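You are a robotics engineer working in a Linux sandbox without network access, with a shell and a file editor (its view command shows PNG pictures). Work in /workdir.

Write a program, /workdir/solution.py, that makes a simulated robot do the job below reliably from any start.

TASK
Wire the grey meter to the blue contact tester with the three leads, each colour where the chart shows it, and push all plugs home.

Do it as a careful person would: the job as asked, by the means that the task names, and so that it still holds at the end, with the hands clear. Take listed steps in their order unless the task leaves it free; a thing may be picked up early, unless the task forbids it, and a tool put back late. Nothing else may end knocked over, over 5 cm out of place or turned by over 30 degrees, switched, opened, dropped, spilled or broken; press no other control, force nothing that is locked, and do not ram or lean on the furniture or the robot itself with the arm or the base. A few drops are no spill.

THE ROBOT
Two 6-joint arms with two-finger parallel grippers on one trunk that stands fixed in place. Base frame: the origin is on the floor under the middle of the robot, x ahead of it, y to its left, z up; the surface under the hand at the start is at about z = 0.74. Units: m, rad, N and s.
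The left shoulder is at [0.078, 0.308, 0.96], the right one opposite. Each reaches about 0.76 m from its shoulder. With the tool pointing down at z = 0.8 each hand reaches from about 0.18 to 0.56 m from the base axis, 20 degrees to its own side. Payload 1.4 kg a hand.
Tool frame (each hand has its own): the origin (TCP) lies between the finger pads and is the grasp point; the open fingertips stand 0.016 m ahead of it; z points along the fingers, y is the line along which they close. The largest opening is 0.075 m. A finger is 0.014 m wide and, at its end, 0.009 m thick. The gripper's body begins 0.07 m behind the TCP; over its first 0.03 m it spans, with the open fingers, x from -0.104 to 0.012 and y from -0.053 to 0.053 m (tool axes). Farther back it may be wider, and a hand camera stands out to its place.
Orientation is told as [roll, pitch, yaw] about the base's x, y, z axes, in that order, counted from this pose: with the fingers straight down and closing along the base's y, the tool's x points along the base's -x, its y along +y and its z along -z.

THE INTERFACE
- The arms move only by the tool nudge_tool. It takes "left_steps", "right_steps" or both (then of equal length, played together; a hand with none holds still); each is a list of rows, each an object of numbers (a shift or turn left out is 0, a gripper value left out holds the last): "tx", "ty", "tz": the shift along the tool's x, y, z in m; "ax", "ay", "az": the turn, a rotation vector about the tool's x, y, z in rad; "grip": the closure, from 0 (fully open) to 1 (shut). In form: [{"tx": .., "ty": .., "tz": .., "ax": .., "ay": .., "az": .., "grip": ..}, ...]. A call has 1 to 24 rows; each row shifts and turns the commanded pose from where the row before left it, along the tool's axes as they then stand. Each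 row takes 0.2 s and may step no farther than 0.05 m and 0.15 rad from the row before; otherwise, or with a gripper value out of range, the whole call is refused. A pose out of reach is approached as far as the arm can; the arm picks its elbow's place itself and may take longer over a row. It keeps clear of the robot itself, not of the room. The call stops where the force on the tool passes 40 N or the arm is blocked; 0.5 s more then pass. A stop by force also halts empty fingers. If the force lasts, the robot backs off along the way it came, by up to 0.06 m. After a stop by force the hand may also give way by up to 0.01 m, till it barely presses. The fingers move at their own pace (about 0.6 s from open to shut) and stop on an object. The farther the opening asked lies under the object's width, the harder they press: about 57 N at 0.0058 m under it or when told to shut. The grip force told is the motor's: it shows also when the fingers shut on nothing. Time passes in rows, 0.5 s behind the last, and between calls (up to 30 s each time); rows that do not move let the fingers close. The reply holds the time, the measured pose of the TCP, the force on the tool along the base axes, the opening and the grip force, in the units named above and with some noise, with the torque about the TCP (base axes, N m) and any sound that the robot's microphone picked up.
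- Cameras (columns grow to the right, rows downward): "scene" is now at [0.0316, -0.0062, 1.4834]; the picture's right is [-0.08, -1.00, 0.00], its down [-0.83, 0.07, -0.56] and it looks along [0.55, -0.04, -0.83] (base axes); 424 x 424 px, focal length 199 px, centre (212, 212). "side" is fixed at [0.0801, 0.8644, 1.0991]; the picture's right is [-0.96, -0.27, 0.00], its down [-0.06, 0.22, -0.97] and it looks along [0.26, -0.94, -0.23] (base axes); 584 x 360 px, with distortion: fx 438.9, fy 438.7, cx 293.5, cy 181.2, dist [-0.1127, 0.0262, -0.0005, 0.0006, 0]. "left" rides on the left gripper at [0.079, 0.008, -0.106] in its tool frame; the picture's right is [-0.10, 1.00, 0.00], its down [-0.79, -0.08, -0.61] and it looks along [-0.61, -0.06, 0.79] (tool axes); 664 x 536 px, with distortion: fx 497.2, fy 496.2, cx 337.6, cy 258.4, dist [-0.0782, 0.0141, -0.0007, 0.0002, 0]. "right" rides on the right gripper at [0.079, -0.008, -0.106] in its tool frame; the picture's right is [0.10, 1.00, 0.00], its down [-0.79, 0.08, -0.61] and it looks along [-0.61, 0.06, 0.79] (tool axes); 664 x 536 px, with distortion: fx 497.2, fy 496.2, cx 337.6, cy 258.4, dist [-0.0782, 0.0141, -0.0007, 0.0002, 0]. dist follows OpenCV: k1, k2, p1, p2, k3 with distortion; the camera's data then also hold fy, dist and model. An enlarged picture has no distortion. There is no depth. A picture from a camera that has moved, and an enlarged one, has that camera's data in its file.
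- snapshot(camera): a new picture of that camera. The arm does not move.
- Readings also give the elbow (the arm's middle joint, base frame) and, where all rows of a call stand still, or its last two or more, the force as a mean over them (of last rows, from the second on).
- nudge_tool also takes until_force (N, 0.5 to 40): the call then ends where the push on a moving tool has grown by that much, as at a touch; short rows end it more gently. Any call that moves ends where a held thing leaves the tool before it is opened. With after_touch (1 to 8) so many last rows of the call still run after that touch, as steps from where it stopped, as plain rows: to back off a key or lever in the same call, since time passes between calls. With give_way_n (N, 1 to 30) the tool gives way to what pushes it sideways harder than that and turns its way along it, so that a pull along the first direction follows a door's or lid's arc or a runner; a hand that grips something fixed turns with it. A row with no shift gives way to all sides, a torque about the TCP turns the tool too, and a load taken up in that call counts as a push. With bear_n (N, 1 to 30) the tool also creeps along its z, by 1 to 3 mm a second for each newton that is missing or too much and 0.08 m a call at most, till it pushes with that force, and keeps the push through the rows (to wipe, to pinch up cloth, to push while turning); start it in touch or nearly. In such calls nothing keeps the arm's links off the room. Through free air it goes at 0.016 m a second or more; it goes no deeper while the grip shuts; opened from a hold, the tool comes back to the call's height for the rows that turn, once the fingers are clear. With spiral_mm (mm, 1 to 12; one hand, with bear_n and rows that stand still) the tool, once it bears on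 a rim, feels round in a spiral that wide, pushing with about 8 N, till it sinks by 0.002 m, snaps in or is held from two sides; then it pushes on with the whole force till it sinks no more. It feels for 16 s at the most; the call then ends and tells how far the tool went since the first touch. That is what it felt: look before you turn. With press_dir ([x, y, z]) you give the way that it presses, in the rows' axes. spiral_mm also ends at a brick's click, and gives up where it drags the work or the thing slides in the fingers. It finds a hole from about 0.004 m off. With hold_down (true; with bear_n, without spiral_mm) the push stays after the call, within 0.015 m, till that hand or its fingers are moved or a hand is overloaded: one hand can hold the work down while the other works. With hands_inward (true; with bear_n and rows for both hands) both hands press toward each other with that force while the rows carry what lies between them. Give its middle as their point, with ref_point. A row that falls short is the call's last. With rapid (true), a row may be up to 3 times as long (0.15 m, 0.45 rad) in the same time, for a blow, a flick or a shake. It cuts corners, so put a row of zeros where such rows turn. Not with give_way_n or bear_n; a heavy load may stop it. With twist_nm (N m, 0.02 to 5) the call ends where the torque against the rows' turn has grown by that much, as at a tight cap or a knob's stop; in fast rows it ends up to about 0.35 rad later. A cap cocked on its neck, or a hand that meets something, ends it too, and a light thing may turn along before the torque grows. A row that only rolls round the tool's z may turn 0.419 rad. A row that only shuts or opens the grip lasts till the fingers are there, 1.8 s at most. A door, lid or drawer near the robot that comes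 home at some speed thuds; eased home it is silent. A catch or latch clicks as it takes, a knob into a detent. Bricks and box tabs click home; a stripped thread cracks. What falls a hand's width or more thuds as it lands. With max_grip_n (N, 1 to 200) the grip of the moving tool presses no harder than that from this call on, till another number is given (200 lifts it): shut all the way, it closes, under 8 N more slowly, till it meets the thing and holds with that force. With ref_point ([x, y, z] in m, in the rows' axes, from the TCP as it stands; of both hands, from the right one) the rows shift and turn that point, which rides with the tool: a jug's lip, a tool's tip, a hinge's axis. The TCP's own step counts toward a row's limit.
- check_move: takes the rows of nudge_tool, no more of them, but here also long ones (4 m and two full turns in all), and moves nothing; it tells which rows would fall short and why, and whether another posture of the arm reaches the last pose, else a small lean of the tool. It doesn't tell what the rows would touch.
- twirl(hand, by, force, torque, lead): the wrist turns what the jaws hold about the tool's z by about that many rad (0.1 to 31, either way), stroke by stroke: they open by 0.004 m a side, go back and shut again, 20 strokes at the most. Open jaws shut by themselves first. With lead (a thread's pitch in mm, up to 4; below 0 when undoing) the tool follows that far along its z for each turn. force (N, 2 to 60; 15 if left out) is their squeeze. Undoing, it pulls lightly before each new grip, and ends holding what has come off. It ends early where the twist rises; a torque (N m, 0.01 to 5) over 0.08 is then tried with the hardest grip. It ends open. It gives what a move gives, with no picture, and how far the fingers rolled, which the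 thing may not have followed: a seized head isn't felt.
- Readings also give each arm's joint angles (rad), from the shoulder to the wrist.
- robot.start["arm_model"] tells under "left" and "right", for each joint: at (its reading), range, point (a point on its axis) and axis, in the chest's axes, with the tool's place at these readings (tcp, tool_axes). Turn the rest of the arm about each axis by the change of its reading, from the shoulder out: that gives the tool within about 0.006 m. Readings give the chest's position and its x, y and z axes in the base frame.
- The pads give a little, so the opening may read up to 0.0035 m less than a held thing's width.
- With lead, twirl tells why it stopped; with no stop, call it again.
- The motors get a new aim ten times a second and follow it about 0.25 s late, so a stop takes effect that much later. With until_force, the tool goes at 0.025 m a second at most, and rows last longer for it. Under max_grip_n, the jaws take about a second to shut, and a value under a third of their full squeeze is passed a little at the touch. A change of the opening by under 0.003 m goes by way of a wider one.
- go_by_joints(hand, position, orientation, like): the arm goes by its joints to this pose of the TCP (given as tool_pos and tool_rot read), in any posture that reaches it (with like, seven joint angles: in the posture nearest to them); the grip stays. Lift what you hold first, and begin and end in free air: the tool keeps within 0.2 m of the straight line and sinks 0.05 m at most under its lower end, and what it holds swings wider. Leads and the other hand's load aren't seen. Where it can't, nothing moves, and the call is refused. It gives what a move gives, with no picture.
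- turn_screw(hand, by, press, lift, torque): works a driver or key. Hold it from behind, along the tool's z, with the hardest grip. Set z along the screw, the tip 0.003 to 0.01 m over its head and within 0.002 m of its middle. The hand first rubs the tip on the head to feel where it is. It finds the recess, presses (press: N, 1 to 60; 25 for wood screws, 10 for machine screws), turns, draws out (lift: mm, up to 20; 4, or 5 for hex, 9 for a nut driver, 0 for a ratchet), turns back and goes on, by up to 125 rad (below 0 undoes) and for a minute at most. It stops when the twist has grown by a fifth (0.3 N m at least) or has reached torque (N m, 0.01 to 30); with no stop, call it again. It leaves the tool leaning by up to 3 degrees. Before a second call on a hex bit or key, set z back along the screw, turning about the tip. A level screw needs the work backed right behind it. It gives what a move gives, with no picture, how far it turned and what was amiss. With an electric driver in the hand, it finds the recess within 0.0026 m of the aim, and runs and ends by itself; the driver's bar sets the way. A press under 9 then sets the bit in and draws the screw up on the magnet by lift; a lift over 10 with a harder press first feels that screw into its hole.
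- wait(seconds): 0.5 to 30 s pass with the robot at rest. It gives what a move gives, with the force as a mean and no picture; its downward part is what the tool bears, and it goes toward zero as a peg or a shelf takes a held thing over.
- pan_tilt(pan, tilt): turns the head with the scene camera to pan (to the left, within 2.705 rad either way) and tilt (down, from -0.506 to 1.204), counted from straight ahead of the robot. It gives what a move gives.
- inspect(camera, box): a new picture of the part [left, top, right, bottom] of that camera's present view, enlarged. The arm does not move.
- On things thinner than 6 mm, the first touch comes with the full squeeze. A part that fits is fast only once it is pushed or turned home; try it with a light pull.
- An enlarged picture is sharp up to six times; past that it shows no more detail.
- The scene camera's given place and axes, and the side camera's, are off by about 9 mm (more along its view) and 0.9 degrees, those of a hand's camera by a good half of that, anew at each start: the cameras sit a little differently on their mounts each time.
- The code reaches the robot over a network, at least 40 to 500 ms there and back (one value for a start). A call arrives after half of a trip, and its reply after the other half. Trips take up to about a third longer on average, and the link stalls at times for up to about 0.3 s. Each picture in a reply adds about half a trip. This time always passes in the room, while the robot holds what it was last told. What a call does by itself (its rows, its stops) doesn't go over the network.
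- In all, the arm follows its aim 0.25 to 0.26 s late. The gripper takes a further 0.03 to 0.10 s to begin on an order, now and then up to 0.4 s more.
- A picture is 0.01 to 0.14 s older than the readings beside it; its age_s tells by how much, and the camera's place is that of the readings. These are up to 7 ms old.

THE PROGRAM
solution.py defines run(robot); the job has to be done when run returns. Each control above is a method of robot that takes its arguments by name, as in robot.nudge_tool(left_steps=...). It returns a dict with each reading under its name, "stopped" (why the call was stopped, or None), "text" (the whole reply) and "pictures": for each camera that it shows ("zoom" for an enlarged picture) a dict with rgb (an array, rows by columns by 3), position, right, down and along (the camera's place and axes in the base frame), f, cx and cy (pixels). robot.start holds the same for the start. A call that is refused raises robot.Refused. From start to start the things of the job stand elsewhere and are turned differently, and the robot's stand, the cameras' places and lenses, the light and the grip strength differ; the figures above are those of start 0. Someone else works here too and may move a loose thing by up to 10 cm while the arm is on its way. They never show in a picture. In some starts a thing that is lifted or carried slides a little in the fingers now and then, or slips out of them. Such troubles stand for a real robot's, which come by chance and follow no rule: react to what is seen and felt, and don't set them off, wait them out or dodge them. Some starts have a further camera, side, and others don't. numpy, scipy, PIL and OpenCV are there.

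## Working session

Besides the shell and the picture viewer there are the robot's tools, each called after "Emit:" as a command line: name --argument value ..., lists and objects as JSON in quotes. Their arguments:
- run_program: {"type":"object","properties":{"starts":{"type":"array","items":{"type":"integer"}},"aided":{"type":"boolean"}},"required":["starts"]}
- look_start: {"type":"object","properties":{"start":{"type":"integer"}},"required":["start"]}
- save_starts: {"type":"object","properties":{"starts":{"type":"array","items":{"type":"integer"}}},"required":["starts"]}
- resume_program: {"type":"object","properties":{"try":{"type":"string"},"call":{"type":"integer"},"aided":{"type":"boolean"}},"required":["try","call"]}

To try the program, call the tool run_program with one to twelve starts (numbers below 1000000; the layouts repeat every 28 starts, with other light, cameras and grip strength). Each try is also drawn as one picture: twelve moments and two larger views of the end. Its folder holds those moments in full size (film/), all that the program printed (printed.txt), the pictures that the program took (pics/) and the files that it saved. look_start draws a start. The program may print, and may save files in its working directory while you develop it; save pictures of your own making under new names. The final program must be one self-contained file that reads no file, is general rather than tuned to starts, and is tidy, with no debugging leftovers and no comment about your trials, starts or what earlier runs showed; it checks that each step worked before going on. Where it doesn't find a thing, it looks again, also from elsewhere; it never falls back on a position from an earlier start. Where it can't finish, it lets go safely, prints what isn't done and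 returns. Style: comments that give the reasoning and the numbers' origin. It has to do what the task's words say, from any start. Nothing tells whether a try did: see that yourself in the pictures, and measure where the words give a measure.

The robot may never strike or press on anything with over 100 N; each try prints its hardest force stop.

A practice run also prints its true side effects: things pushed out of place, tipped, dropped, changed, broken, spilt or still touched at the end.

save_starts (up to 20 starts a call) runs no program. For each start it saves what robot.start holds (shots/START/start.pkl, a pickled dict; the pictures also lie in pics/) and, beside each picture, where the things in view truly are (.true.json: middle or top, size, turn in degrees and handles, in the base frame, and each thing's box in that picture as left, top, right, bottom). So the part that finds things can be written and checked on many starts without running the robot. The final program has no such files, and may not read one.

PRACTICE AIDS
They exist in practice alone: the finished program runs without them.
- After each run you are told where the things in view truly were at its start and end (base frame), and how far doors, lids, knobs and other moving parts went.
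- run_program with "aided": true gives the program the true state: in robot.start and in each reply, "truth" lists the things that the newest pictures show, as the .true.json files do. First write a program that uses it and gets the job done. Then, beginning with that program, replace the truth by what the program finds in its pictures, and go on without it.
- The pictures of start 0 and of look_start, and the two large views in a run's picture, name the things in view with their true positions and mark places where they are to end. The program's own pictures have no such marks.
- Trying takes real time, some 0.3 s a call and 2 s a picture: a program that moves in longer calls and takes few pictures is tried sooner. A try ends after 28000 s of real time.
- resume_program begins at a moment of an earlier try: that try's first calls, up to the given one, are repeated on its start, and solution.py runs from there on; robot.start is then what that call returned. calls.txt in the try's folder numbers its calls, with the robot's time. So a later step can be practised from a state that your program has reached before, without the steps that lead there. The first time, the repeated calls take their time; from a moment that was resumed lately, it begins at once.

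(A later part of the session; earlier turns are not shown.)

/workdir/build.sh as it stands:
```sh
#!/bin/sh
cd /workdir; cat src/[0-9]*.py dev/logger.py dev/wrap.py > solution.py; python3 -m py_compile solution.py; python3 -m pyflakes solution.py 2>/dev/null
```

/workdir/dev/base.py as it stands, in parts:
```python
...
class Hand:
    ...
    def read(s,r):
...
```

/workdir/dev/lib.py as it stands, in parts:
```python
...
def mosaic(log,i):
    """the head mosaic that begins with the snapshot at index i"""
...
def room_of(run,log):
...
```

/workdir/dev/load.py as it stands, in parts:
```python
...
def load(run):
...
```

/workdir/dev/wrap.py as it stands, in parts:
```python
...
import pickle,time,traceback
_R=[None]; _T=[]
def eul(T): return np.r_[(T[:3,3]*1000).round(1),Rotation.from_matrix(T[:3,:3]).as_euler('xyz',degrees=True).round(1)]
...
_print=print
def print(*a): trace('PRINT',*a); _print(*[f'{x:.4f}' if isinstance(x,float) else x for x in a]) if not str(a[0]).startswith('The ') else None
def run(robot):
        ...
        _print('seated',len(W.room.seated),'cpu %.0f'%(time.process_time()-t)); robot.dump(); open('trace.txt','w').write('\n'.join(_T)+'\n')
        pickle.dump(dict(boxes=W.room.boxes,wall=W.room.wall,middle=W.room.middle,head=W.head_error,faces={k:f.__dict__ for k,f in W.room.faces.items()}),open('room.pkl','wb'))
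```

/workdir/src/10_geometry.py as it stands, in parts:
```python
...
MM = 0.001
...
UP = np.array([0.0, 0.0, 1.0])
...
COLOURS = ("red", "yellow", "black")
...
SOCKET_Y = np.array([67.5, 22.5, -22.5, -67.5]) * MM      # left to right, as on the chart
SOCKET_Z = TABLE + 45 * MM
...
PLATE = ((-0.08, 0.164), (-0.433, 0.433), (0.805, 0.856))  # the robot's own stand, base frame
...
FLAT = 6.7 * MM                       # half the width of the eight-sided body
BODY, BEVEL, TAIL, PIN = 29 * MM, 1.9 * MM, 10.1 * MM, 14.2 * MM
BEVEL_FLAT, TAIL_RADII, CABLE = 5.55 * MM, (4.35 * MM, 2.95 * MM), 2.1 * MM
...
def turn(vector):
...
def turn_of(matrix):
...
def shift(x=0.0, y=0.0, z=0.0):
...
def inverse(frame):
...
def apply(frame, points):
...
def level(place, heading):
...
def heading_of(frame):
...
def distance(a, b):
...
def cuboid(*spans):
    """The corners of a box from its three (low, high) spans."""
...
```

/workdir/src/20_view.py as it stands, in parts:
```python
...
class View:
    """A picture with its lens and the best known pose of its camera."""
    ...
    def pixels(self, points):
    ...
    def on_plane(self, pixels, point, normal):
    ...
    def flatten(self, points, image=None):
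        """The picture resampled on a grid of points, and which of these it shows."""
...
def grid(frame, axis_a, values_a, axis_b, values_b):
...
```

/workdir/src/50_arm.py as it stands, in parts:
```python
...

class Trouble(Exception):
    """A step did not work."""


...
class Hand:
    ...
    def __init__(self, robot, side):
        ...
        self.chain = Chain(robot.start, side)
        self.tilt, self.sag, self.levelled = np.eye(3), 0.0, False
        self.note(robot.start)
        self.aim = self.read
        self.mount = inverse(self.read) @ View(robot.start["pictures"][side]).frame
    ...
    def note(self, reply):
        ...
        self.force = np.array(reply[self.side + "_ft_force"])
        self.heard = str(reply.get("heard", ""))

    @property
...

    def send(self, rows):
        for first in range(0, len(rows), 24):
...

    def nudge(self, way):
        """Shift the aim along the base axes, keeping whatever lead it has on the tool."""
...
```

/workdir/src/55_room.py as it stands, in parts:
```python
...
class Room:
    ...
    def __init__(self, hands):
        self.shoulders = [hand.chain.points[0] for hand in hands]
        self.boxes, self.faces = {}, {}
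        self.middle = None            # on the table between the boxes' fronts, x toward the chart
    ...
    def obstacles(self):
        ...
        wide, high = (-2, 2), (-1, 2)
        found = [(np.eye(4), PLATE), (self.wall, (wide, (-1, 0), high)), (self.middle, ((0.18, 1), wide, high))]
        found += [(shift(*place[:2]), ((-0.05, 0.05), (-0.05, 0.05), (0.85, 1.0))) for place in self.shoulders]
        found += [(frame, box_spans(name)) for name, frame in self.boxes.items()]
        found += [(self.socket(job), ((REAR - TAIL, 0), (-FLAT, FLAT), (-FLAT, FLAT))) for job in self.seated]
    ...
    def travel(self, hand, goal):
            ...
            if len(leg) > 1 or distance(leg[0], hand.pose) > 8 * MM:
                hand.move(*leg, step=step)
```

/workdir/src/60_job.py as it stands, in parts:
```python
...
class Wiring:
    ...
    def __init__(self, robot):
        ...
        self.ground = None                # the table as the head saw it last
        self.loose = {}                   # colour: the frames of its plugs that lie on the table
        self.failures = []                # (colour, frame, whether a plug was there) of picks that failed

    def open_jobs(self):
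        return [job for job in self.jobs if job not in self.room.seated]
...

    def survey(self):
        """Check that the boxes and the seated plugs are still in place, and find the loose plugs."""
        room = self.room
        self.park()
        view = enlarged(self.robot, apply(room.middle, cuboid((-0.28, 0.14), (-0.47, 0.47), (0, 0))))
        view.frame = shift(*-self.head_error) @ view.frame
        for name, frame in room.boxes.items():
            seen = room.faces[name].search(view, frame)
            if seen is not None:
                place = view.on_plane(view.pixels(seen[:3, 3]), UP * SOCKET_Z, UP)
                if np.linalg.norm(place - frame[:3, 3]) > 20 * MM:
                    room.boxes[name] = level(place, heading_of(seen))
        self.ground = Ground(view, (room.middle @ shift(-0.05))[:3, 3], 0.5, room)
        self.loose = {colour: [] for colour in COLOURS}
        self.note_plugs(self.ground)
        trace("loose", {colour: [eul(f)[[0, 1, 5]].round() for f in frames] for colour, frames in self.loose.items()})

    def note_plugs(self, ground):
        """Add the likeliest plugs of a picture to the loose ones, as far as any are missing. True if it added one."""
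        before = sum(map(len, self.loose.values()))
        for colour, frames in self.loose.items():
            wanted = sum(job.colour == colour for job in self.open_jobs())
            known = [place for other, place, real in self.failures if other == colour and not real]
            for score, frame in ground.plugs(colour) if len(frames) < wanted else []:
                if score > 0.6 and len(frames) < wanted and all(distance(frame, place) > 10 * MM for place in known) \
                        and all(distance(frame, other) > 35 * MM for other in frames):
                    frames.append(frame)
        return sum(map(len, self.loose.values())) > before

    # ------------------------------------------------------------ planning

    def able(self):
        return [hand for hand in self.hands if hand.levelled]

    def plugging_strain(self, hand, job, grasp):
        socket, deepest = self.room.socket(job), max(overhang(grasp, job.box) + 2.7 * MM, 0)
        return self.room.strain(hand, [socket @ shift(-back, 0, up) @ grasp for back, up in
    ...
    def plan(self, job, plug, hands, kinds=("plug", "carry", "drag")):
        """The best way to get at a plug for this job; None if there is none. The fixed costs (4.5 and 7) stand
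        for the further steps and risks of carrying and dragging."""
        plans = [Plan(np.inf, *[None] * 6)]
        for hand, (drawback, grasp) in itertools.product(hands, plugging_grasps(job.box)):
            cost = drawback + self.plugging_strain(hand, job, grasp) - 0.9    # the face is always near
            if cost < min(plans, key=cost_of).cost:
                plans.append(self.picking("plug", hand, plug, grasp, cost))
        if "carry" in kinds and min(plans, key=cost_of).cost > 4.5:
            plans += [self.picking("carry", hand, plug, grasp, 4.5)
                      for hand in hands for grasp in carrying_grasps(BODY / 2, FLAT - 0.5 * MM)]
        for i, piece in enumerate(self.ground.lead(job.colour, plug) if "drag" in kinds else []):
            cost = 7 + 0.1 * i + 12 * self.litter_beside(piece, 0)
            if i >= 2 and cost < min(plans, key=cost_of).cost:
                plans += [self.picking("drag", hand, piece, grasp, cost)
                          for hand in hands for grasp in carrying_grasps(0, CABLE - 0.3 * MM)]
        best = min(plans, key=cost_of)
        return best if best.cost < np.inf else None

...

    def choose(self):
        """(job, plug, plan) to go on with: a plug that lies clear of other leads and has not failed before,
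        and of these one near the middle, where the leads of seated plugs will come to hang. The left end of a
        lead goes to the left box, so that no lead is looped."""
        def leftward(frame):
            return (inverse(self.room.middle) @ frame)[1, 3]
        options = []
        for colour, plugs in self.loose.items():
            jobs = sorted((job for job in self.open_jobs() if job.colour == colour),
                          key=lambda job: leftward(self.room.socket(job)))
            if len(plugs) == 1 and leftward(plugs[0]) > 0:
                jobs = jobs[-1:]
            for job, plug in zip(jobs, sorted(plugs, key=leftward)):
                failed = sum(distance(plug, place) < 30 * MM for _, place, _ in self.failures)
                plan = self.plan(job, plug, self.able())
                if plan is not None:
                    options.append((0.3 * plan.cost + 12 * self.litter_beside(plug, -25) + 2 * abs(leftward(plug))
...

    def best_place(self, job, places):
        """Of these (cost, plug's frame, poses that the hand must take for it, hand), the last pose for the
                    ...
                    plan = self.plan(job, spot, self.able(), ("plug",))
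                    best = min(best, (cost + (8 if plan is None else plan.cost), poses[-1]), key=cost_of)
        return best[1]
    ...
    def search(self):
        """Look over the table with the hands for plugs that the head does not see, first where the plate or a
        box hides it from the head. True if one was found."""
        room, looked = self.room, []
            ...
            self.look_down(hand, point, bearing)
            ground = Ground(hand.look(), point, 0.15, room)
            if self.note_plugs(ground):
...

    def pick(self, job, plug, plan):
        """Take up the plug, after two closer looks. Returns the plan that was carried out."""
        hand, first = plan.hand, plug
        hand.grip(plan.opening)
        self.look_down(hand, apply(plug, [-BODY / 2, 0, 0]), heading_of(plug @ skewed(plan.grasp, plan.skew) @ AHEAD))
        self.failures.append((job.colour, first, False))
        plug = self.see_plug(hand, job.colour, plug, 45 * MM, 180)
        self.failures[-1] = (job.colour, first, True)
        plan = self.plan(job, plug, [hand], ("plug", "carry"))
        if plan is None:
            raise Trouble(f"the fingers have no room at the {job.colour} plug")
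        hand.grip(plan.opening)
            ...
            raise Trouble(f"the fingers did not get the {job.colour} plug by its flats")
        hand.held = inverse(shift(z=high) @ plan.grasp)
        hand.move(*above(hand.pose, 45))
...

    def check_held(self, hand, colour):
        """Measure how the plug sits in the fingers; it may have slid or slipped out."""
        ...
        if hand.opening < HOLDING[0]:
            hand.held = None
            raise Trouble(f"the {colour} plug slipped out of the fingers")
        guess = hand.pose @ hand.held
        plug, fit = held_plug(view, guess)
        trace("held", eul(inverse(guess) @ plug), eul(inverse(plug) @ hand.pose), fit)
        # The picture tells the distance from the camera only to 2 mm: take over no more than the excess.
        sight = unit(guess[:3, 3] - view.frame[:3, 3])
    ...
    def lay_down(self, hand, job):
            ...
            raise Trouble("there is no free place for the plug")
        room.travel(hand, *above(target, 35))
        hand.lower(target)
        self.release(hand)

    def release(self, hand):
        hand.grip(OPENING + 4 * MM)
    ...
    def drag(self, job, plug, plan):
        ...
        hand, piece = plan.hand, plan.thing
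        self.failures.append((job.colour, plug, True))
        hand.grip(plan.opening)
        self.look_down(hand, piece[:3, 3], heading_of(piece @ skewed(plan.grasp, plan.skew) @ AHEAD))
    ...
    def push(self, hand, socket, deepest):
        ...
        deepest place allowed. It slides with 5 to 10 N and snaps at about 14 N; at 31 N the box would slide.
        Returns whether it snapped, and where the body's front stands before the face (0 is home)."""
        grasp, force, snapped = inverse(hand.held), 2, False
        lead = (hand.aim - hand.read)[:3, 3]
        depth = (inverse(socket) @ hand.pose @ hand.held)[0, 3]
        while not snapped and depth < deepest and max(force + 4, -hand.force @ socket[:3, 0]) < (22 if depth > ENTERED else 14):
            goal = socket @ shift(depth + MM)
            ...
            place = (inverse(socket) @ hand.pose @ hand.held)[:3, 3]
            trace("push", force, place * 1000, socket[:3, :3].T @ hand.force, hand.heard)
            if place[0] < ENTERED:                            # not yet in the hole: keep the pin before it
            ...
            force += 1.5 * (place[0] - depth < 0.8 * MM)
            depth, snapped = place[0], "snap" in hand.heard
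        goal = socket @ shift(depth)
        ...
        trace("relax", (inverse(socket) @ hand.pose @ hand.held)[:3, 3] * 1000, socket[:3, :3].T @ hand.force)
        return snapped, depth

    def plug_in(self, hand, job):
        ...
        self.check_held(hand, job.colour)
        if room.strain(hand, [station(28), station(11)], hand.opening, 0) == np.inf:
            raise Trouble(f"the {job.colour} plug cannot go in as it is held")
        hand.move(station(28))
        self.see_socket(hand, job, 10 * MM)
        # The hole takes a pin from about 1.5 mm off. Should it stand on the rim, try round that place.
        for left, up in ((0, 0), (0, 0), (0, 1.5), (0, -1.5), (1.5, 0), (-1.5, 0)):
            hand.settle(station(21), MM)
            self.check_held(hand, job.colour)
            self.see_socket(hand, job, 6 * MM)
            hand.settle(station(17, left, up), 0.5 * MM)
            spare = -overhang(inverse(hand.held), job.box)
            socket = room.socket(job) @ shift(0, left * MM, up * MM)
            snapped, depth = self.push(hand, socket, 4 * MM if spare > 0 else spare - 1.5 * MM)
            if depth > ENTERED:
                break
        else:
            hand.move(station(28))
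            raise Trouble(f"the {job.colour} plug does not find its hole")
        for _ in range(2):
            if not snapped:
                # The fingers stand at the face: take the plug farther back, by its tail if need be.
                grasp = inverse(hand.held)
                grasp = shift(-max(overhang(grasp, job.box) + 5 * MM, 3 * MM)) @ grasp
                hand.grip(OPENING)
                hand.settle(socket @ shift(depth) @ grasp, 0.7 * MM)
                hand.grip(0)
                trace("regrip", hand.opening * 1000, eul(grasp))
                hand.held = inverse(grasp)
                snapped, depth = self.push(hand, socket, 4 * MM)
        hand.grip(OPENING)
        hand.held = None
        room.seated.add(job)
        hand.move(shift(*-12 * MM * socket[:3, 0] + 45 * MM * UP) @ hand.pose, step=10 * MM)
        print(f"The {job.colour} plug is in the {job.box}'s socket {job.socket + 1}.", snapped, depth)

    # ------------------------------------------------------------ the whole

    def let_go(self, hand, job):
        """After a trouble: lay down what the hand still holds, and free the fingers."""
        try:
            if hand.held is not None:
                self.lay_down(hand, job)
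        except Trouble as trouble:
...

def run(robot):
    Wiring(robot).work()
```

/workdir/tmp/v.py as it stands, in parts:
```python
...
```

View /workdir/tmp/a.png

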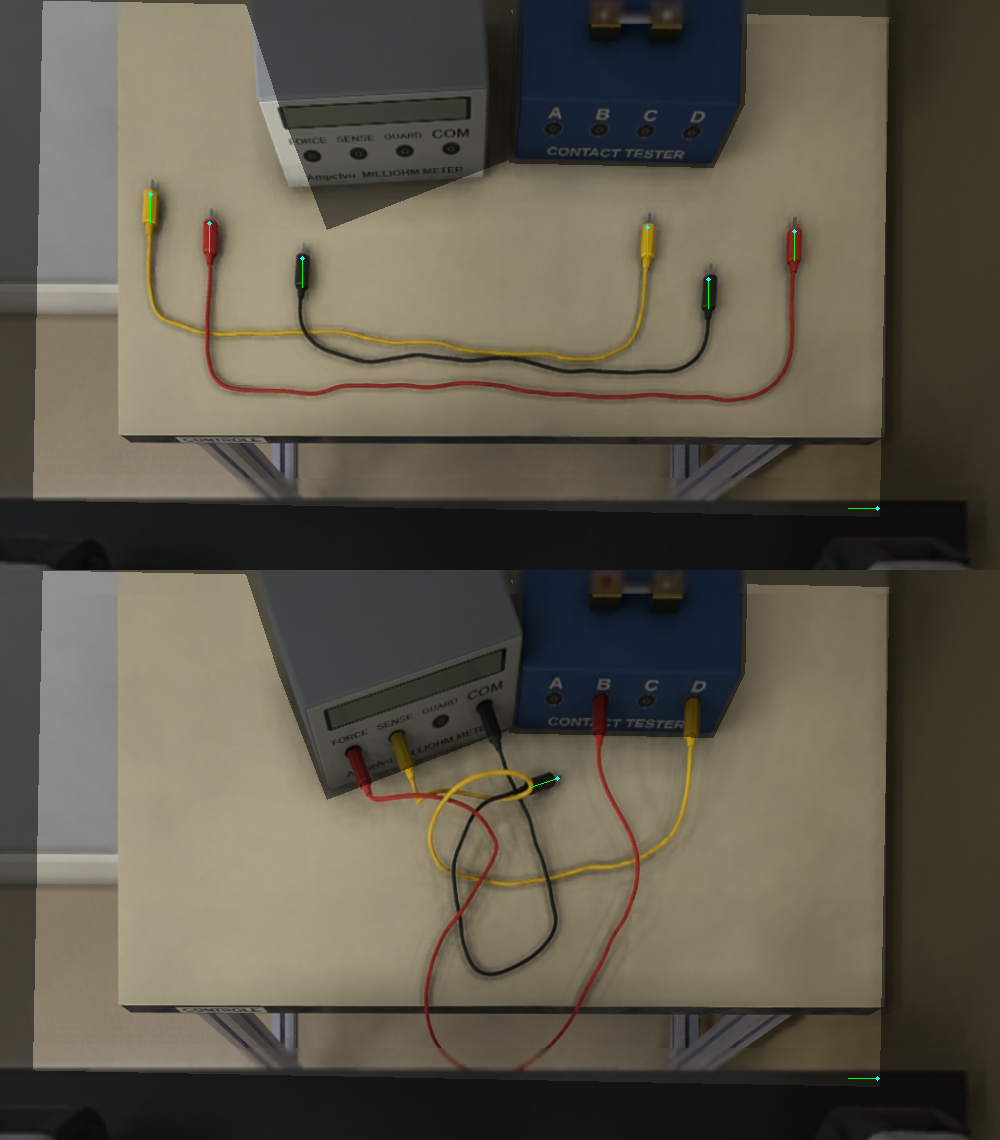

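```bash
cd /workdir && ls runs/014_start14 && head -c 1500 runs/014_start14/calls.txt | tail -c 600; cat > tmp/f1.py <<'E'
exec(open('/workdir/dev/lib.py').read())
for run in sys.argv[1:]:
    log=load(run); room,hands,head=room_of(run,log)
    for i,(n,kw,r,tag) in enumerate(log):
        if 'state' not in r: continue
        st=r['state']; v=View(list(r['pictures'].values())[0],st['frame'])
        if tag=='see_plug': neutral=np.median(v.rgb,axis=(0,1))
        if tag=='check_held':
            plug,fit=held_plug(v,st['pose']@st['held'])
            core=apply(plug,TAIL_CORNERS)
            m=hull_mask(v.rgb.shape[:2],v.pixels(apply(plug,BODY_CORNERS*[1,0.7,0.9])),v.pixels(core))>0
            print(i,st['job'][0],round(fit,2),neutral,[round(float(colour_match(v.rgb[m],neutral,c).mean()),2) for c in COLOURS],np.median(v.rgb[m],axis=0))
E
python3 tmp/f1.py 014_start14; python3 tmp/v.py 014_start14 35,45,110,121,165,175,260,271 4 440
```

```text
calls.txt
film
film.png
log.pkl
pics
printed.txt
room.pkl
solution.py
trace.txt
47 82.4 s nudge_tool
48 83.3 s nudge_tool
49 84.4 s nudge_tool
50 85.3 s nudge_tool
51 86.3 s nudge_tool
52 87.3 s nudge_tool
53 88.2 s nudge_tool
54 89.6 s nudge_tool
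55 90.5 s nudge_tool
56 91.7 s nudge_tool
57 92.8 s nudge_tool
58 94.0 s nudge_tool
59 95.1 s nudge_tool
60 97.9 s nudge_tool
61 98.9 s nudge_tool
62 99.9 s nudge_tool
63 100.8 s nudge_tool
64 101.8 s nudge_tool
65 102.7 s nudge_tool
66 103.0 s inspect
67 104.7 s snapshot
68 106.8 s nudge_tool
69 107.7 s nudge_tool
70 108.6 s nudge_tool
71 109.6 s nudge_tool
72 110.5 s nudge_tool
73 111.5 s nudge_tool
74 112.4 s nudge_tool
75 1135 yellow 0.72 [118. 115.  99.] [0.0, 0.74, 0.04] [100.  87.  18.]
38 yellow 0.7 [118. 115.  99.] [0.0, 0.74, 0.04] [100.  87.  17.]
45 yellow 0.7 [118. 115.  99.] [0.0, 0.73, 0.05] [94. 78. 17.]
66 yellow 0.67 [118. 115.  99.] [0.0, 0.69, 0.06] [97. 80. 18.]
110 black 0.55 [113. 111.  97.] [0.0, 0.0, 0.81] [20. 22. 23.]
115 black 0.53 [113. 111.  97.] [0.0, 0.0, 0.9] [15. 16. 17.]
121 black 0.56 [113. 111.  97.] [0.0, 0.0, 0.9] [13. 14. 15.]
165 red 0.62 [134. 134. 122.] [0.8, 0.0, 0.48] [65. 21. 21.]
170 red 0.61 [134. 134. 122.] [0.8, 0.0, 0.49] [64. 21. 20.]
175 red 0.67 [134. 134. 122.] [0.77, 0.0, 0.52] [60. 18. 17.]
211 red 0.67 [118. 113.  96.] [0.73, 0.0, 0.38] [61. 20. 18.]
216 red 0.67 [118. 113.  96.] [0.74, 0.0, 0.11] [93. 31. 30.]
221 red 0.68 [118. 113.  96.] [0.72, 0.0, 0.08] [88. 35. 33.]
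260 yellow 0.65 [151. 154. 136.] [0.0, 0.7, 0.49] [71. 63. 12.]
265 yellow 0.67 [151. 154. 136.] [0.0, 0.74, 0.45] [79. 71. 14.]
271 yellow 0.67 [151. 154. 136.] [0.0, 0.73, 0.47] [73. 66. 14.]
313 black 0.33 [133. 129. 114.] [0.67, 0.0, 0.3] [106.  34.  34.]
['35 right check_held', '45 right check_held', '110 right check_held', '121 right check_held', '165 left check_held', '175 left check_held', '260 left check_held', '271 left check_held']
```

View /workdir/tmp/a.png

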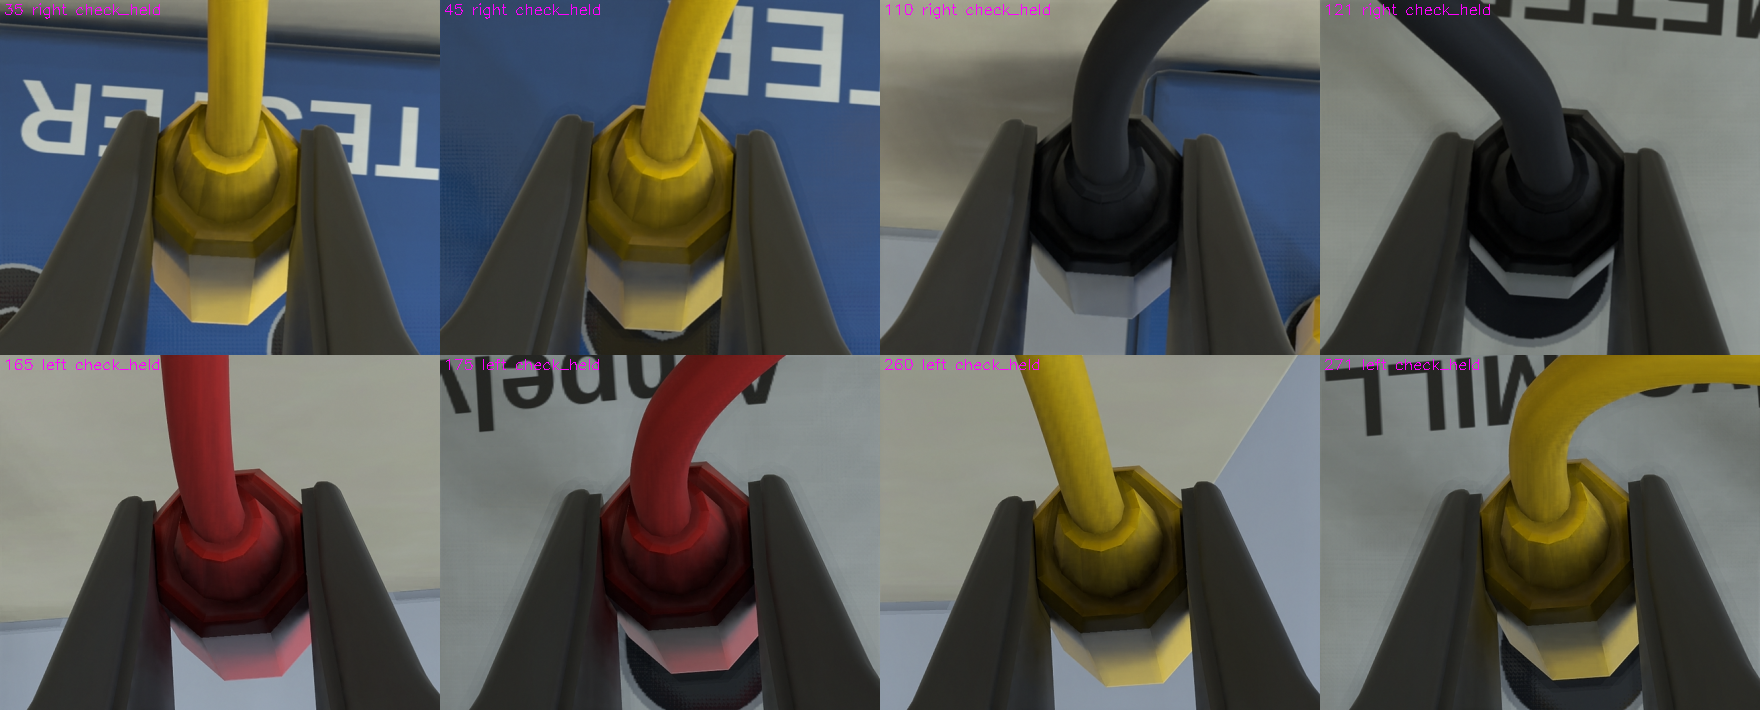

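```bash
cd /workdir && python3 - <<'E'
import re
def sub(f,a,b,n=1):
    s=open(f).read(); assert s.count(a)>=1,(f,a); open(f,'w').write(s.replace(a,b) if n==0 else s.replace(a,b,n))
# ---- plugs
open('src/40_plugs.py','a').write('''def covered(view, plug, colour):
    """The share of a held plug's rear end that has another hue than its own: a lead lies in front of it."""
    rear = np.vstack([BODY_CORNERS[BODY_CORNERS[:, 0] == REAR], TAIL_CORNERS])
    pixels = view.rgb[hull_mask(view.rgb.shape[:2], view.pixels(apply(plug, rear))) > 0]
    return np.mean(np.any([(colour_match(pixels, np.full(3, 128.0), hue) > 0.4) != (hue == colour)
                           for hue in ("red", "yellow")], axis=0))


''')
# ---- room
sub('src/55_room.py','''        return [box_corners(name, frame, 3 * MM) for name, frame in self.boxes.items()] \\
            + [apply(self.socket(job), PLUG * 1.4) for job in self.seated]
''','''        return [box_corners(name, frame, 3 * MM) for name, frame in self.boxes.items()] \\
            + [apply(self.socket(job), PLUG * 1.4) for job in self.seated] \\
            + [apply(frame, cuboid(*(np.array(spans) + [-10 * MM, 10 * MM]))) for frame, spans in self.stand]
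''')
sub('src/55_room.py','''        self.shoulders = [hand.chain.points[0] for hand in hands]
''','''        foot = ((-0.05, 0.05), (-0.05, 0.05), (0.85, 1.0))    # what each arm stands on
        self.stand = [(np.eye(4), PLATE)] + [(shift(*hand.chain.points[0][:2]), foot) for hand in hands]
''')
sub('src/55_room.py','''        found = [(np.eye(4), PLATE), (self.wall, (wide, (-1, 0), high)), (self.middle, ((0.18, 1), wide, high))]
        found += [(shift(*place[:2]), ((-0.05, 0.05), (-0.05, 0.05), (0.85, 1.0))) for place in self.shoulders]
''','''        found = self.stand + [(self.wall, (wide, (-1, 0), high)), (self.middle, ((0.18, 1), wide, high))]
''')
sub('src/55_room.py','''                hand.move(*leg, step=step)
''','''                hand.move(*leg, step=step, limit=None if hand.held is None else SNAG)
''')
# ---- arm
sub('src/50_arm.py','''class Trouble(Exception):
    """A step did not work."""
''','''SNAG = 9                              # N: twice what a free lead and the joints' friction show, half of what moves a box


class Trouble(Exception):
    """A step did not work."""


class Caught(Trouble):
    """A lead is caught on the hand or on what it holds."""
''')
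sub('src/50_arm.py','''        self.heard = str(reply.get("heard", ""))
''','''        self.snapped |= "snap" in str(reply.get("heard"))
''')
sub('src/50_arm.py','''        self.tilt, self.sag, self.levelled = np.eye(3), 0.0, False
''','''        self.tilt, self.sag, self.levelled = np.eye(3), 0.0, False
        self.snapped = False          # whether a plug was heard to snap home since this was last cleared
''')
s=open('src/50_arm.py').read()
a=s.index('    def send(self, rows):'); b=s.index('    def nudge(self, way):')
s=s[:a]+'''    def send(self, rows, limit=None):
        guard = {} if limit is None else {"until_force": limit}
        for first in range(0, len(rows), 24):
            reply = self.robot.nudge_tool(**{self.side + "_steps": rows[first:first + 24]}, **guard)
            self.note(reply)
            if reply["stopped"] or "out of reach" in reply["text"]:
                self.aim = self.read  # the robot now aims at where the tool stands
                trace("STOP", reply["stopped"], self.force)
                raise (Caught if limit else Trouble)(
                    f"the {self.side} arm was stopped ({reply['stopped'] or 'out of reach'})")

    def steer(self, aims, step, limit=None):
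        """Lead the aim through these aims in straight legs, by rows of at most this step; with a limit (N),
        slowly and only until the push has grown by that much."""
        rows, start = [], self.aim
        for aim in aims:
            swing, way = turn_of(start[:3, :3].T @ aim[:3, :3]), aim[:3, 3] - start[:3, 3]
            count = int(max(np.linalg.norm(way) / step, np.linalg.norm(swing) / min(8 * step, 0.14))) + 1
            for i in range(count):
                along = (start[:3, :3] @ turn(swing * i / count)).T @ way
                rows.append(dict(zip(("tx", "ty", "tz", "ax", "ay", "az"),
                                     map(float, np.r_[along, swing] / count))))
            start = aim
        self.send(rows, limit)
        self.aim = start

    def move(self, *poses, step=15 * MM, limit=None):
        self.steer(self.as_read(poses), step, limit)
        # In free air the tool rests up to 10 mm off its aim. If more, either something holds the hand
        # or the robot has held the aim back.
        for last in (False, True):
            if distance(self.aim, self.read) < (20 if last else 12) * MM:
                return
            trace("OFF", eul(inverse(self.aim) @ self.read), self.force)
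            if np.linalg.norm(self.force) > 6:
                self.steer([self.read], step)
                raise Caught(f"something holds the {self.side} hand")
            self.aim = self.read
            if last:
                raise Trouble(f"the {self.side} arm did not get where it was sent")
            self.steer(self.as_read(poses[-1:]), step, limit)

'''+s[b:]
open('src/50_arm.py','w').write(s)
E
tail -c 900 src/40_plugs.py; cat >> tmp/f1.py <<'E'
            print('   covered',covered(v,plug,st['job'][0]))
E
python3 tmp/f1.py 014_start14 | grep covered | tr '\n' ' '
```

```text
None, cv2.INTER_LINEAR) @ [1, 1j]
            # Each length of edge counts for the pose if it shows, and a little against it if not.
            scores = ((seen * (normals @ [1, -1j]) ** 2).real - 0.2) @ lengths
            if scores.max() > best[0]:
                best = scores.max(), shift(*moves[scores.argmax()]) @ frame, scores.max() / lengths.sum() + 0.2
        rear = best[1] @ shift(REAR)
    return best[1:]


def covered(view, plug, colour):
    """The share of a held plug's rear end that has another hue than its own: a lead lies in front of it."""
    rear = np.vstack([BODY_CORNERS[BODY_CORNERS[:, 0] == REAR], TAIL_CORNERS])
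    pixels = view.rgb[hull_mask(view.rgb.shape[:2], view.pixels(apply(plug, rear))) > 0]
    return np.mean(np.any([(colour_match(pixels, np.full(3, 128.0), hue) > 0.4) != (hue == colour)
                           for hue in ("red", "yellow")], axis=0))


   covered 0.0    covered 0.0    covered 0.0    covered 0.0    covered 0.0    covered 0.0    covered 0.0    covered 0.0003902656594095838    covered 0.0    covered 0.0    covered 0.0    covered 0.0    covered 0.0    covered 0.0010015858442534013    covered 0.0    covered 0.0    covered 0.6168514412416851 
```

```bash
cd /workdir && python3 - <<'E'
def sub(f,a,b,n=1):
    s=open(f).read(); assert s.count(a)>=1,(f,a); open(f,'w').write(s.replace(a,b) if n==0 else s.replace(a,b,n))
def between(f,a,b,new):
    s=open(f).read(); i=s.index(a); j=s.index(b,i); open(f,'w').write(s[:i]+new+s[j:])
J='src/60_job.py'
between(J,'        self.loose = {} ','    def open_jobs','''        self.loose = []                   # (score, colour, frame) of what looks like a plug on the table
        self.setbacks = []                # (frame, kind, cost): what has not worked at a plug that lay there
        self.taken_at = None              # where the hand stood when it shut on the plug that it holds

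''')
between(J,'    def survey(self):','    # ------------------------------------------------------------ planning','''    def survey(self):
        """Check that the boxes and the seated plugs are still in place, and find the loose plugs."""
        room = self.room
        self.park()
        view = enlarged(self.robot, apply(room.middle, cuboid((-0.28, 0.14), (-0.47, 0.47), (0, 0))))
        view.frame = shift(*-self.head_error) @ view.frame
        faces = {name: room.faces[name].search(view, frame) for name, frame in room.boxes.items()}
        for name, seen in faces.items():
            if seen is not None:
                place = view.on_plane(view.pixels(seen[:3, 3]), UP * SOCKET_Z, UP)
                if np.linalg.norm(place - room.boxes[name][:3, 3]) > 20 * MM:
                    trace("MOVED", name, eul(room.boxes[name]), eul(level(place, heading_of(seen))))
                    room.boxes[name] = level(place, heading_of(seen))
        self.ground = Ground(view, (room.middle @ shift(-0.05))[:3, 3], 0.5, room)
        for job in [job for job in room.seated if faces[job.box] is not None]:
            share = plug_shows(view, faces[job.box] @ shift(y=SOCKET_Y[job.socket]), job.colour, self.ground.table)
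            trace("seated", tuple(job), share)
            if share < 0.3:
                print(f"The {job.colour} plug is no longer in the {job.box}.")
                room.seated.remove(job)
        self.loose = []
        self.note_plugs(self.ground)
        trace("loose", [(colour, round(score, 2), *eul(f)[[0, 1, 5]].round().tolist()) for score, colour, f in self.loose])

    def note_plugs(self, ground):
        """Add what a picture shows of the colours that are still wanted, except where a hand saw nothing."""
        for colour in sorted({job.colour for job in self.open_jobs()}):
            for score, plug in ground.plugs(colour):
                if score > 0.6 and self.setback(plug, "absent", 10 * MM) < 2 and not any(
                        other == colour and distance(plug, frame) < 35 * MM for _, other, frame in self.loose):
                    self.loose.append((float(score), colour, plug))

    def setback(self, plug, kind, within=30 * MM):
        return sum(cost for frame, other, cost in self.setbacks if other == kind and distance(plug, frame) < within)

''')
between(J,'        plans = [Plan(np.inf, *[None] * 6)]','        best = min(plans, key=cost_of)','''        plans = [Plan(np.inf, *[None] * 6)]
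        for hand, (drawback, grasp) in itertools.product(hands, plugging_grasps(job.box)):
            cost = drawback + self.setback(plug, "plug") + self.plugging_strain(hand, job, grasp)
            if cost < min(plans, key=cost_of).cost:
                plans.append(self.picking("plug", hand, plug, grasp, cost))
        cost = 5.5 + self.setback(plug, "carry")
        if "carry" in kinds and cost < min(plans, key=cost_of).cost:
            plans += [self.picking("carry", hand, plug, grasp, cost)
                      for hand in hands for grasp in carrying_grasps(BODY / 2, FLAT - 0.5 * MM)]
        for i, piece in enumerate(self.ground.lead(job.colour, plug) if "drag" in kinds else []):
            cost = 8 + self.setback(plug, "drag") + 0.1 * i + 12 * self.litter_beside(piece, 0)
            if i >= 2 and cost < min(plans, key=cost_of).cost:
                plans += [self.picking("drag", hand, piece, grasp, cost)
                          for hand in hands for grasp in carrying_grasps(0, CABLE - 0.3 * MM)]
''')
sub(J,'(4.5 and 7)','(5.5 and 8)')
sub(J,'cost + (8 if plan is None else plan.cost)','cost + (9 if plan is None else plan.cost)')
between(J,'    def choose(self):','    def best_place','''    def choose(self):
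        """(job, plug, plan) to go on with: a plug that is plain to see, easy to take and clear of other
        leads, and of these one near the middle, where the leads of seated plugs will come to hang. Each
        end of a lead goes to the nearer box, so that no lead is looped."""
        options = []
        for score, colour, plug in self.loose:
            job = min((job for job in self.open_jobs() if job.colour == colour),
                      key=lambda job: distance(plug, self.room.boxes[job.box]))
            plan = self.plan(job, plug, self.able())
            if plan is not None:
                aside = abs((inverse(self.room.middle) @ plug)[1, 3])
                options.append((5 * max(0.75 - score, 0) + 0.1 * plan.cost + 3 * self.litter_beside(plug, -25)
                                + 4 * aside + 2 * self.setback(plug, "absent", 10 * MM), job, plug, plan))
        return min(options, key=cost_of)[1:] if options else None

''')
sub(J,'box hides it from the head. True if one was found."""','box hides it from the head. Returns what to go on with, if anything."""')
between(J,'            ground = Ground(hand.look(), point, 0.15, room)','    def pick(','''            known = len(self.loose)
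            self.note_plugs(Ground(hand.look(), point, 0.15, room))
            choice = self.choose() if len(self.loose) > known else None
            if choice:
                return choice
        return None

''')
between(J,'    def pick(','        plan = self.plan(job, plug, [hand]','''    def pick(self, job, plug, plan):
        """Take up the plug, after two closer looks. Returns the plan that was carried out."""
        hand = plan.hand
        hand.grip(plan.opening)
        self.look_down(hand, apply(plug, [-BODY / 2, 0, 0]), heading_of(plug @ skewed(plan.grasp, plan.skew) @ AHEAD))
        try:
            plug = self.see_plug(hand, job.colour, plug, 45 * MM, 180)
        except Trouble:
            self.setbacks.append((plug, "absent", 1))
            raise
''')
between(J,'        hand.held = inverse(shift(z=high) @ plan.grasp)','    def check_held','''        hand.held, self.taken_at = inverse(shift(z=high) @ plan.grasp), hand.pose
        hand.move(*above(hand.pose, 45))
        self.check_held(hand, job.colour)
        return plan

''')
sub(J,'''            hand.held = None
            raise Trouble(f"the {colour} plug slipped''','''            raise Trouble(f"the {colour} plug slipped''')
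sub(J,'''eul(inverse(plug) @ hand.pose), fit)
''','''eul(inverse(plug) @ hand.pose), fit, covered(view, plug, colour))
        if covered(view, plug, colour) > 0.15:
            raise Caught(f"another lead lies between the fingers with the {colour} plug")
''')
between(J,'        room.travel(hand, *above(target, 35))\n        hand.lower(target)','    def release','''        self.set_down(hand, target)

    def set_down(self, hand, target):
        self.room.travel(hand, *above(target, 35))
        hand.lower(target)
        self.release(hand)

''')
sub(J,'''        self.failures.append((job.colour, plug, True))
''','')
sub(J,'''        grasp, force, snapped = inverse(hand.held), 2, False
''','''        grasp, force = inverse(hand.held), 2
''')
sub(J,'while not snapped and depth < deepest and max(','while not hand.snapped and depth < deepest and max(')
sub(J,'socket[:3, :3].T @ hand.force, hand.heard)','socket[:3, :3].T @ hand.force, "snap" * hand.snapped)')
sub(J,'''depth, snapped = place[0], "snap" in hand.heard''','depth = place[0]')
sub(J,'return snapped, depth','return depth')
sub(J,"Returns whether it snapped, and where the body's front","Returns where the body's front")
between(J,'        hand.move(station(28))\n        self.see_socket(hand, job, 10 * MM)','def run(robot)','''        hand.move(station(28))
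        self.see_socket(hand, job, 10 * MM)
        hand.snapped = False
        try:
            # The hole takes a pin from about 1.5 mm off. Should it stand on the rim, try round that place.
            for left, up in ((0, 0), (0, 0), (0, 1.5), (0, -1.5), (1.5, 0), (-1.5, 0)):
                hand.settle(station(21), MM)
                self.check_held(hand, job.colour)
                self.see_socket(hand, job, 6 * MM)
                hand.settle(station(17, left, up), 0.5 * MM)
                socket = room.socket(job) @ shift(0, left * MM, up * MM)
                spare = -overhang(inverse(hand.held), job.box)
                depth = self.push(hand, socket, 4 * MM if spare > 0 else spare - 1.5 * MM)
                if depth > ENTERED or hand.snapped:
                    self.push_home(hand, job, socket, depth)
                    break
            if not hand.snapped:
                raise Trouble(f"the {job.colour} plug does not go home")
        except Trouble:
            if not hand.snapped:
                hand.move(station(28), step=5 * MM)           # straight back, in case the pin is in its hole
                raise
        hand.grip(OPENING)
        hand.held = None
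        room.seated.add(job)
        print(f"The {job.colour} plug has snapped into the {job.box}'s socket {job.socket + 1}.")
        hand.move(shift(*-12 * MM * room.socket(job)[:3, 0] + 45 * MM * UP) @ hand.pose, step=10 * MM)

    def push_home(self, hand, job, socket, depth):
        """Where the fingers have come to the face before the plug is home, take it farther back, by its tail
        if need be, and push again."""
        for _ in range(2):
            if not hand.snapped:
                grasp = inverse(hand.held)
                grasp = shift(-max(overhang(grasp, job.box) + 5 * MM, 3 * MM)) @ grasp
                hand.grip(OPENING)
                hand.settle(socket @ shift(depth) @ grasp, 0.7 * MM)
                hand.grip(0)
                trace("regrip", hand.opening * 1000, eul(grasp))
                hand.held = inverse(grasp)
                depth = self.push(hand, socket, 4 * MM)

    # ------------------------------------------------------------ the whole

    def let_go(self, hand, job, caught):
        """After a trouble: lay down what the hand still holds, and free the fingers. What is caught goes back
        to where it came from."""
        ways = [lambda: self.lay_down(hand, job), lambda: self.set_down(hand, self.taken_at)]
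        for way in ways[::-1] if caught else ways:
            if hand.held is not None and hand.opening > 2 * CABLE:
                try:
                    way()
                except Trouble as trouble:
                    print(f"Laying the plug down did not work: {trouble}.")
        if hand.opening < HOLDING[1] or hand.held is not None:
            self.release(hand)

    def attempt(self, job, plug, plan):
        """Carry out a plan. What did not work at this plug costs more the next time, so that other ways are
        tried in turn."""
        trace("JOB", tuple(job), plan.hand.side, eul(plug), plan.kind, plan.cost)
        self.park(but=plan.hand)
        try:
            if plan.kind == "drag":
                self.drag(job, plug, plan)
            elif self.pick(job, plug, plan).kind == "carry":
                self.lay_down(plan.hand, job)
            else:
                self.plug_in(plan.hand, job)
        except Trouble as trouble:
            print(f"Trying again: {trouble}.")
            caught = isinstance(trouble, Caught) and plan.hand.opening > HOLDING[0]
            self.setbacks += [(plug, "plug", 8), (plug, "carry", 4)] if caught else []
            self.let_go(plan.hand, job, caught)
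        if job not in self.room.seated:
            self.setbacks.append((plug, plan.kind, 3))

    def work(self):
        if not self.get_ready():
            print("Not done: the boxes or the chart were not found, so nothing is wired.")
            return
        for _ in range(self.ROUNDS):
            try:
                self.survey()
                choice = self.open_jobs() and (self.choose() or self.search())
                if not choice:
                    break
                self.attempt(*choice)
            except Trouble as trouble:
                print(f"Looking again: {trouble}.")
        for job in self.open_jobs():
            print(f"Not done: the {job.colour} plug is not in the {job.box}'s socket {job.socket + 1}.")


''')
sub(J,'''        if room.strain(hand, [station(28), station(11)], hand.opening, 0) == np.inf:''','''        if room.strain(hand, [station(28), station(11)], hand.opening, 0) == np.inf \\
                or room.margins(hand, [station(11)], hand.opening)[2] < 10 * MM:''')
open('src/40_plugs.py','a').write('''def plug_shows(view, socket, colour, table):
    """How much of this colour shows where a plug in this socket has the rear half of its body."""
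    points = grid(socket, 0, np.arange(-27, -11) * MM, 1, np.arange(-10, 11) * MM)
    across = colour_match(view.flatten(points)[0], table, colour).mean(0)
    return sliding_window_view(across, 9).mean(1).max()


''')
sub('src/50_arm.py','''            if distance(self.aim, self.read) < (20 if last else 12) * MM:
''','''            RES.append(eul(inverse(self.aim) @ self.read))
            if distance(self.aim, self.read) < (20 if last else 12) * MM:
''')
sub('dev/wrap.py','_R=[None]; _T=[]','_R=[None]; _T=[]; RES=[]')
sub('dev/wrap.py',"faces={k:","res=RES,faces={k:")
sub('dev/wrap.py',"if not str(a[0]).startswith('The ') else None","if 'has snapped' not in str(a[0]) else None")
E
grep -n "0.9" src/60_job.py; cat >> dev/lib.py <<'E'
def trace(*a): print(*a)
RES=[]
E
cat > tmp/s3.py <<'E'
exec(open('/workdir/dev/lib.py').read())
run='014_start14'; log=load(run); room,hands,head=room_of(run,log)
for i in (16,291):
    v=mosaic(log,i); v.frame=shift(*-head)@v.frame
    g=Ground(v,(room.middle@shift(-0.05))[:3,3],0.5,room)
    print([(c,round(s,2),eul(f)[[0,1,5]]) for c in COLOURS for s,f in g.plugs(c)])
    for name,fr in room.boxes.items():
        seen=room.faces[name].search(v,fr); print(name,eul(seen),[[round(float(plug_shows(v,seen@shift(y=y),c,g.table)),2) for c in COLOURS] for y in SOCKET_Y])
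E
python3 tmp/s3.py; ./build.sh
```

```text
[('red', np.float32(0.96), array([ 462.2, -334.7,    0. ])), ('red', np.float32(0.96), array([470.2, 250.3,   0. ])), ('yellow', np.float32(0.92), array([499.2, 309.3,   0. ])), ('yellow', np.float32(0.89), array([ 466.2, -187.7,    0. ])), ('black', np.float32(0.97), array([ 414.2, -248.7,    0. ])), ('black', np.float32(0.8), array([435.2, 157.3,   0. ])), ('black', np.float32(0.57), array([ 254. , -345.8,  -50. ]))]
meter [524.7  75.9 769.    0.    0.    3.1] [[0.0, 0.0, 0.0], [0.0, 0.0, 0.01], [0.0, 0.0, 0.01], [0.0, 0.0, 0.02]]
tester [ 555.5 -159.5  757.     0.     0.    -1.3] [[0.0, 0.0, 0.0], [0.0, 0.0, 0.0], [0.0, 0.0, 0.0], [0.0, 0.0, 0.0]]
[('black', np.float32(0.94), array([447. , 120.8, -60. ])), ('black', np.float32(0.57), array([ 254. , -344.8,  -50. ])), ('black', np.float32(0.52), array([ 249.7, -416.2,  -90. ]))]
meter [524.7  75.9 769.    0.    0.    3.1] [[1.0, 0.0, 0.0], [0.0, 1.0, 0.02], [0.0, 0.0, 0.02], [0.0, 0.0, 1.0]]
tester [ 555.5 -159.5  757.     0.     0.    -1.3] [[0.0, 0.0, 0.0], [1.0, 0.0, 0.07], [0.0, 0.0, 0.0], [0.0, 1.0, 0.04]]
```

Emit:
run_program --starts '[14,3,2,20]' --aided true

```text
start 14: the program ran to its end; ended at 511 s after 325 calls; force stops 0; side effects: none; picture: runs/015_start14/film.png
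truly, at the start (base frame, m): black test lead middle [0.335, -0.039, 0.743]; black plug middle [0.418, 0.162, 0.747], turned -93.0 degrees; black plug middle [0.399, -0.248, 0.747], turned -93.0 degrees; yellow test lead middle [0.362, 0.07, 0.742]; yellow plug middle [0.481, 0.313, 0.747], turned -93.0 degrees; yellow plug middle [0.449, -0.186, 0.747], turned -94.0 degrees; red test lead middle [0.319, -0.036, 0.743]; red plug middle [0.452, 0.254, 0.747], turned -92.0 degrees; red plug middle [0.446, -0.333, 0.747], turned -91.0 degrees; grey meter middle [0.573, 0.082, 0.798], turned -87.0 degrees; blue contact tester middle [0.595, -0.152, 0.789], turned -91.0 degrees
truly, at the end (base frame, m): black test lead middle [0.369, -0.023, 0.763]; black plug middle [0.498, 0.011, 0.787], turned -87.0 degrees; black plug middle [0.517, -0.085, 0.787], turned -91.0 degrees; yellow test lead middle [0.433, 0.008, 0.76]; yellow plug middle [0.493, 0.099, 0.787], turned -87.0 degrees; yellow plug middle [0.514, -0.216, 0.787], turned -92.0 degrees; red test lead middle [0.346, -0.009, 0.753]; red plug middle [0.489, 0.143, 0.787], turned -87.0 degrees; red plug middle [0.516, -0.129, 0.787], turned -91.0 degrees
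Trying again: the hand's camera does not show the black plug.
seated 6 cpu 83

start 3: the program ran to its end; ended at 487 s after 340 calls; force stops 0; side effects: none; picture: runs/015_start3/film.png
truly, at the start (base frame, m): black test lead middle [0.272, -0.031, 0.744]; black plug middle [0.313, 0.186, 0.747], turned -78.0 degrees; black plug middle [0.357, -0.223, 0.747], turned -78.0 degrees; yellow test lead middle [0.269, -0.083, 0.743]; yellow plug middle [0.393, 0.161, 0.747], turned -93.0 degrees; yellow plug middle [0.333, -0.338, 0.747], turned -99.0 degrees; red test lead middle [0.314, -0.065, 0.742]; red plug middle [0.44, 0.232, 0.747], turned -89.0 degrees; red plug middle [0.449, -0.358, 0.747], turned -89.0 degrees; blue contact tester middle [0.534, -0.211, 0.789], turned -102.0 degrees; grey meter middle [0.553, 0.033, 0.798], turned -72.0 degrees
truly, at the end (base frame, m): black test lead middle [0.377, -0.08, 0.762]; black plug middle [0.498, -0.055, 0.787], turned -72.0 degrees; black plug middle [0.469, -0.13, 0.787], turned -101.0 degrees; yellow test lead middle [0.303, -0.085, 0.756]; yellow plug middle [0.471, 0.029, 0.787], turned -72.0 degrees; yellow plug middle [0.443, -0.26, 0.787], turned -101.0 degrees; red test lead middle [0.345, -0.044, 0.758]; red plug middle [0.456, 0.071, 0.787], turned -72.0 degrees; red plug middle [0.461, -0.174, 0.787], turned -101.0 degrees
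seated 6 cpu 80

start 2: the program ran to its end; ended at 995 s after 595 calls; force stops 0; side effects: none; picture: runs/015_start2/film.png
truly, at the start (base frame, m): black test lead middle [0.439, 0.014, 0.743]; black plug middle [0.546, 0.204, 0.747], turned -99.0 degrees; black plug middle [0.479, -0.201, 0.747], turned -99.0 degrees; yellow test lead middle [0.292, -0.02, 0.743]; yellow plug middle [0.379, 0.236, 0.747], turned -86.0 degrees; yellow plug middle [0.411, -0.263, 0.747], turned -86.0 degrees; red test lead middle [0.378, -0.016, 0.742]; red plug middle [0.553, 0.256, 0.747], turned -99.0 degrees; red plug middle [0.463, -0.328, 0.747], turned -99.0 degrees; blue contact tester middle [0.606, -0.151, 0.789], turned -96.0 degrees; grey meter middle [0.585, 0.074, 0.798], turned -89.0 degrees
truly, at the end (base frame, m): black test lead middle [0.473, 0.056, 0.77]; black plug middle [0.507, 0.007, 0.787], turned 92.0 degrees; black plug middle [0.534, -0.078, 0.787], turned -96.0 degrees; yellow test lead middle [0.353, -0.042, 0.756]; yellow plug middle [0.506, 0.095, 0.787], turned -90.0 degrees; yellow plug middle [0.521, -0.209, 0.787], turned -96.0 degrees; red test lead middle [0.352, 0.017, 0.754]; red plug middle [0.505, 0.139, 0.787], turned -89.0 degrees; red plug middle [0.529, -0.122, 0.787], turned -95.0 degrees
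Trying again: the fingers have no room at the black plug.
Trying again: the fingers have no room at the black plug.
Trying again: the hand's camera does not show the black plug.
Trying again: the black plug does not go home.
Trying again: the hand's camera does not show the black plug.
Trying again: the hand's camera does not show the black plug.
Trying again: the hand's camera does not show the black plug.
Trying again: the fingers did not get the black lead alone.
Trying again: the hand's camera does not show the black plug.
seated 6 cpu 141

start 20: the program ran to its end; ended at 1503 s after 776 calls; force stops 1, the hardest at 48 N; side effects: none; picture: runs/015_start20/film.png
truly, at the start (base frame, m): black test lead middle [0.278, -0.267, 0.743]; black plug middle [0.474, -0.175, 0.747], turned -135.0 degrees; black plug middle [0.184, -0.464, 0.747], turned -135.0 degrees; yellow test lead middle [0.305, -0.194, 0.742]; yellow plug middle [0.549, -0.048, 0.747], turned -118.0 degrees; yellow plug middle [0.252, -0.444, 0.747], turned -121.0 degrees; red test lead middle [0.384, -0.313, 0.744]; red plug middle [0.722, -0.23, 0.747], turned -142.0 degrees; blue contact tester middle [0.368, -0.521, 0.789], turned -139.0 degrees; grey meter middle [0.569, -0.381, 0.798], turned -127.0 degrees
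truly, at the end (base frame, m): black test lead middle [0.237, -0.371, 0.754]; black plug middle [0.466, -0.386, 0.787], turned -127.0 degrees; black plug middle [0.182, -0.466, 0.747], turned -83.0 degrees; yellow test lead middle [0.277, -0.33, 0.756]; yellow plug middle [0.518, -0.315, 0.787], turned -127.0 degrees; yellow plug middle [0.267, -0.505, 0.787], turned -139.0 degrees; red test lead middle [0.299, -0.321, 0.756]; red plug middle [0.545, -0.28, 0.787], turned -128.0 degrees; grey meter middle [0.569, -0.381, 0.798], turned -127.0 degrees
Trying again: the yellow plug cannot go in as it is held.
Trying again: the right arm was stopped (stopped in row 1 (right hand): the force on the tool passed its limit at 48 N (the readings are from after the stop); the commanded pose is now the measured one).
Trying again: no free way for the right arm.
Trying again: the fingers have no room at the black plug.
Trying again: the hand's camera does not show the black plug.
Trying again: the hand's camera does not show the black plug.
Trying again: the hand's camera does not show the black plug.
Trying again: the hand's camera does not show the black plug.
Trying again: the hand's camera does not show the black plug.
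Trying again: the hand's camera does not show the black plug.
Trying again: the hand's camera does not show the black plug.
Trying again: the hand's camera does not show the black plug.
Trying again: the hand's camera does not show the black plug.
Trying again: the hand's camera does not show the black plug.
Trying again: the hand's camera does not show the black plug.
Trying again: the hand's camera does not show the black plug.
Not done: the black plug is not in the tester's socket 1.
seated 5 cpu 232
```

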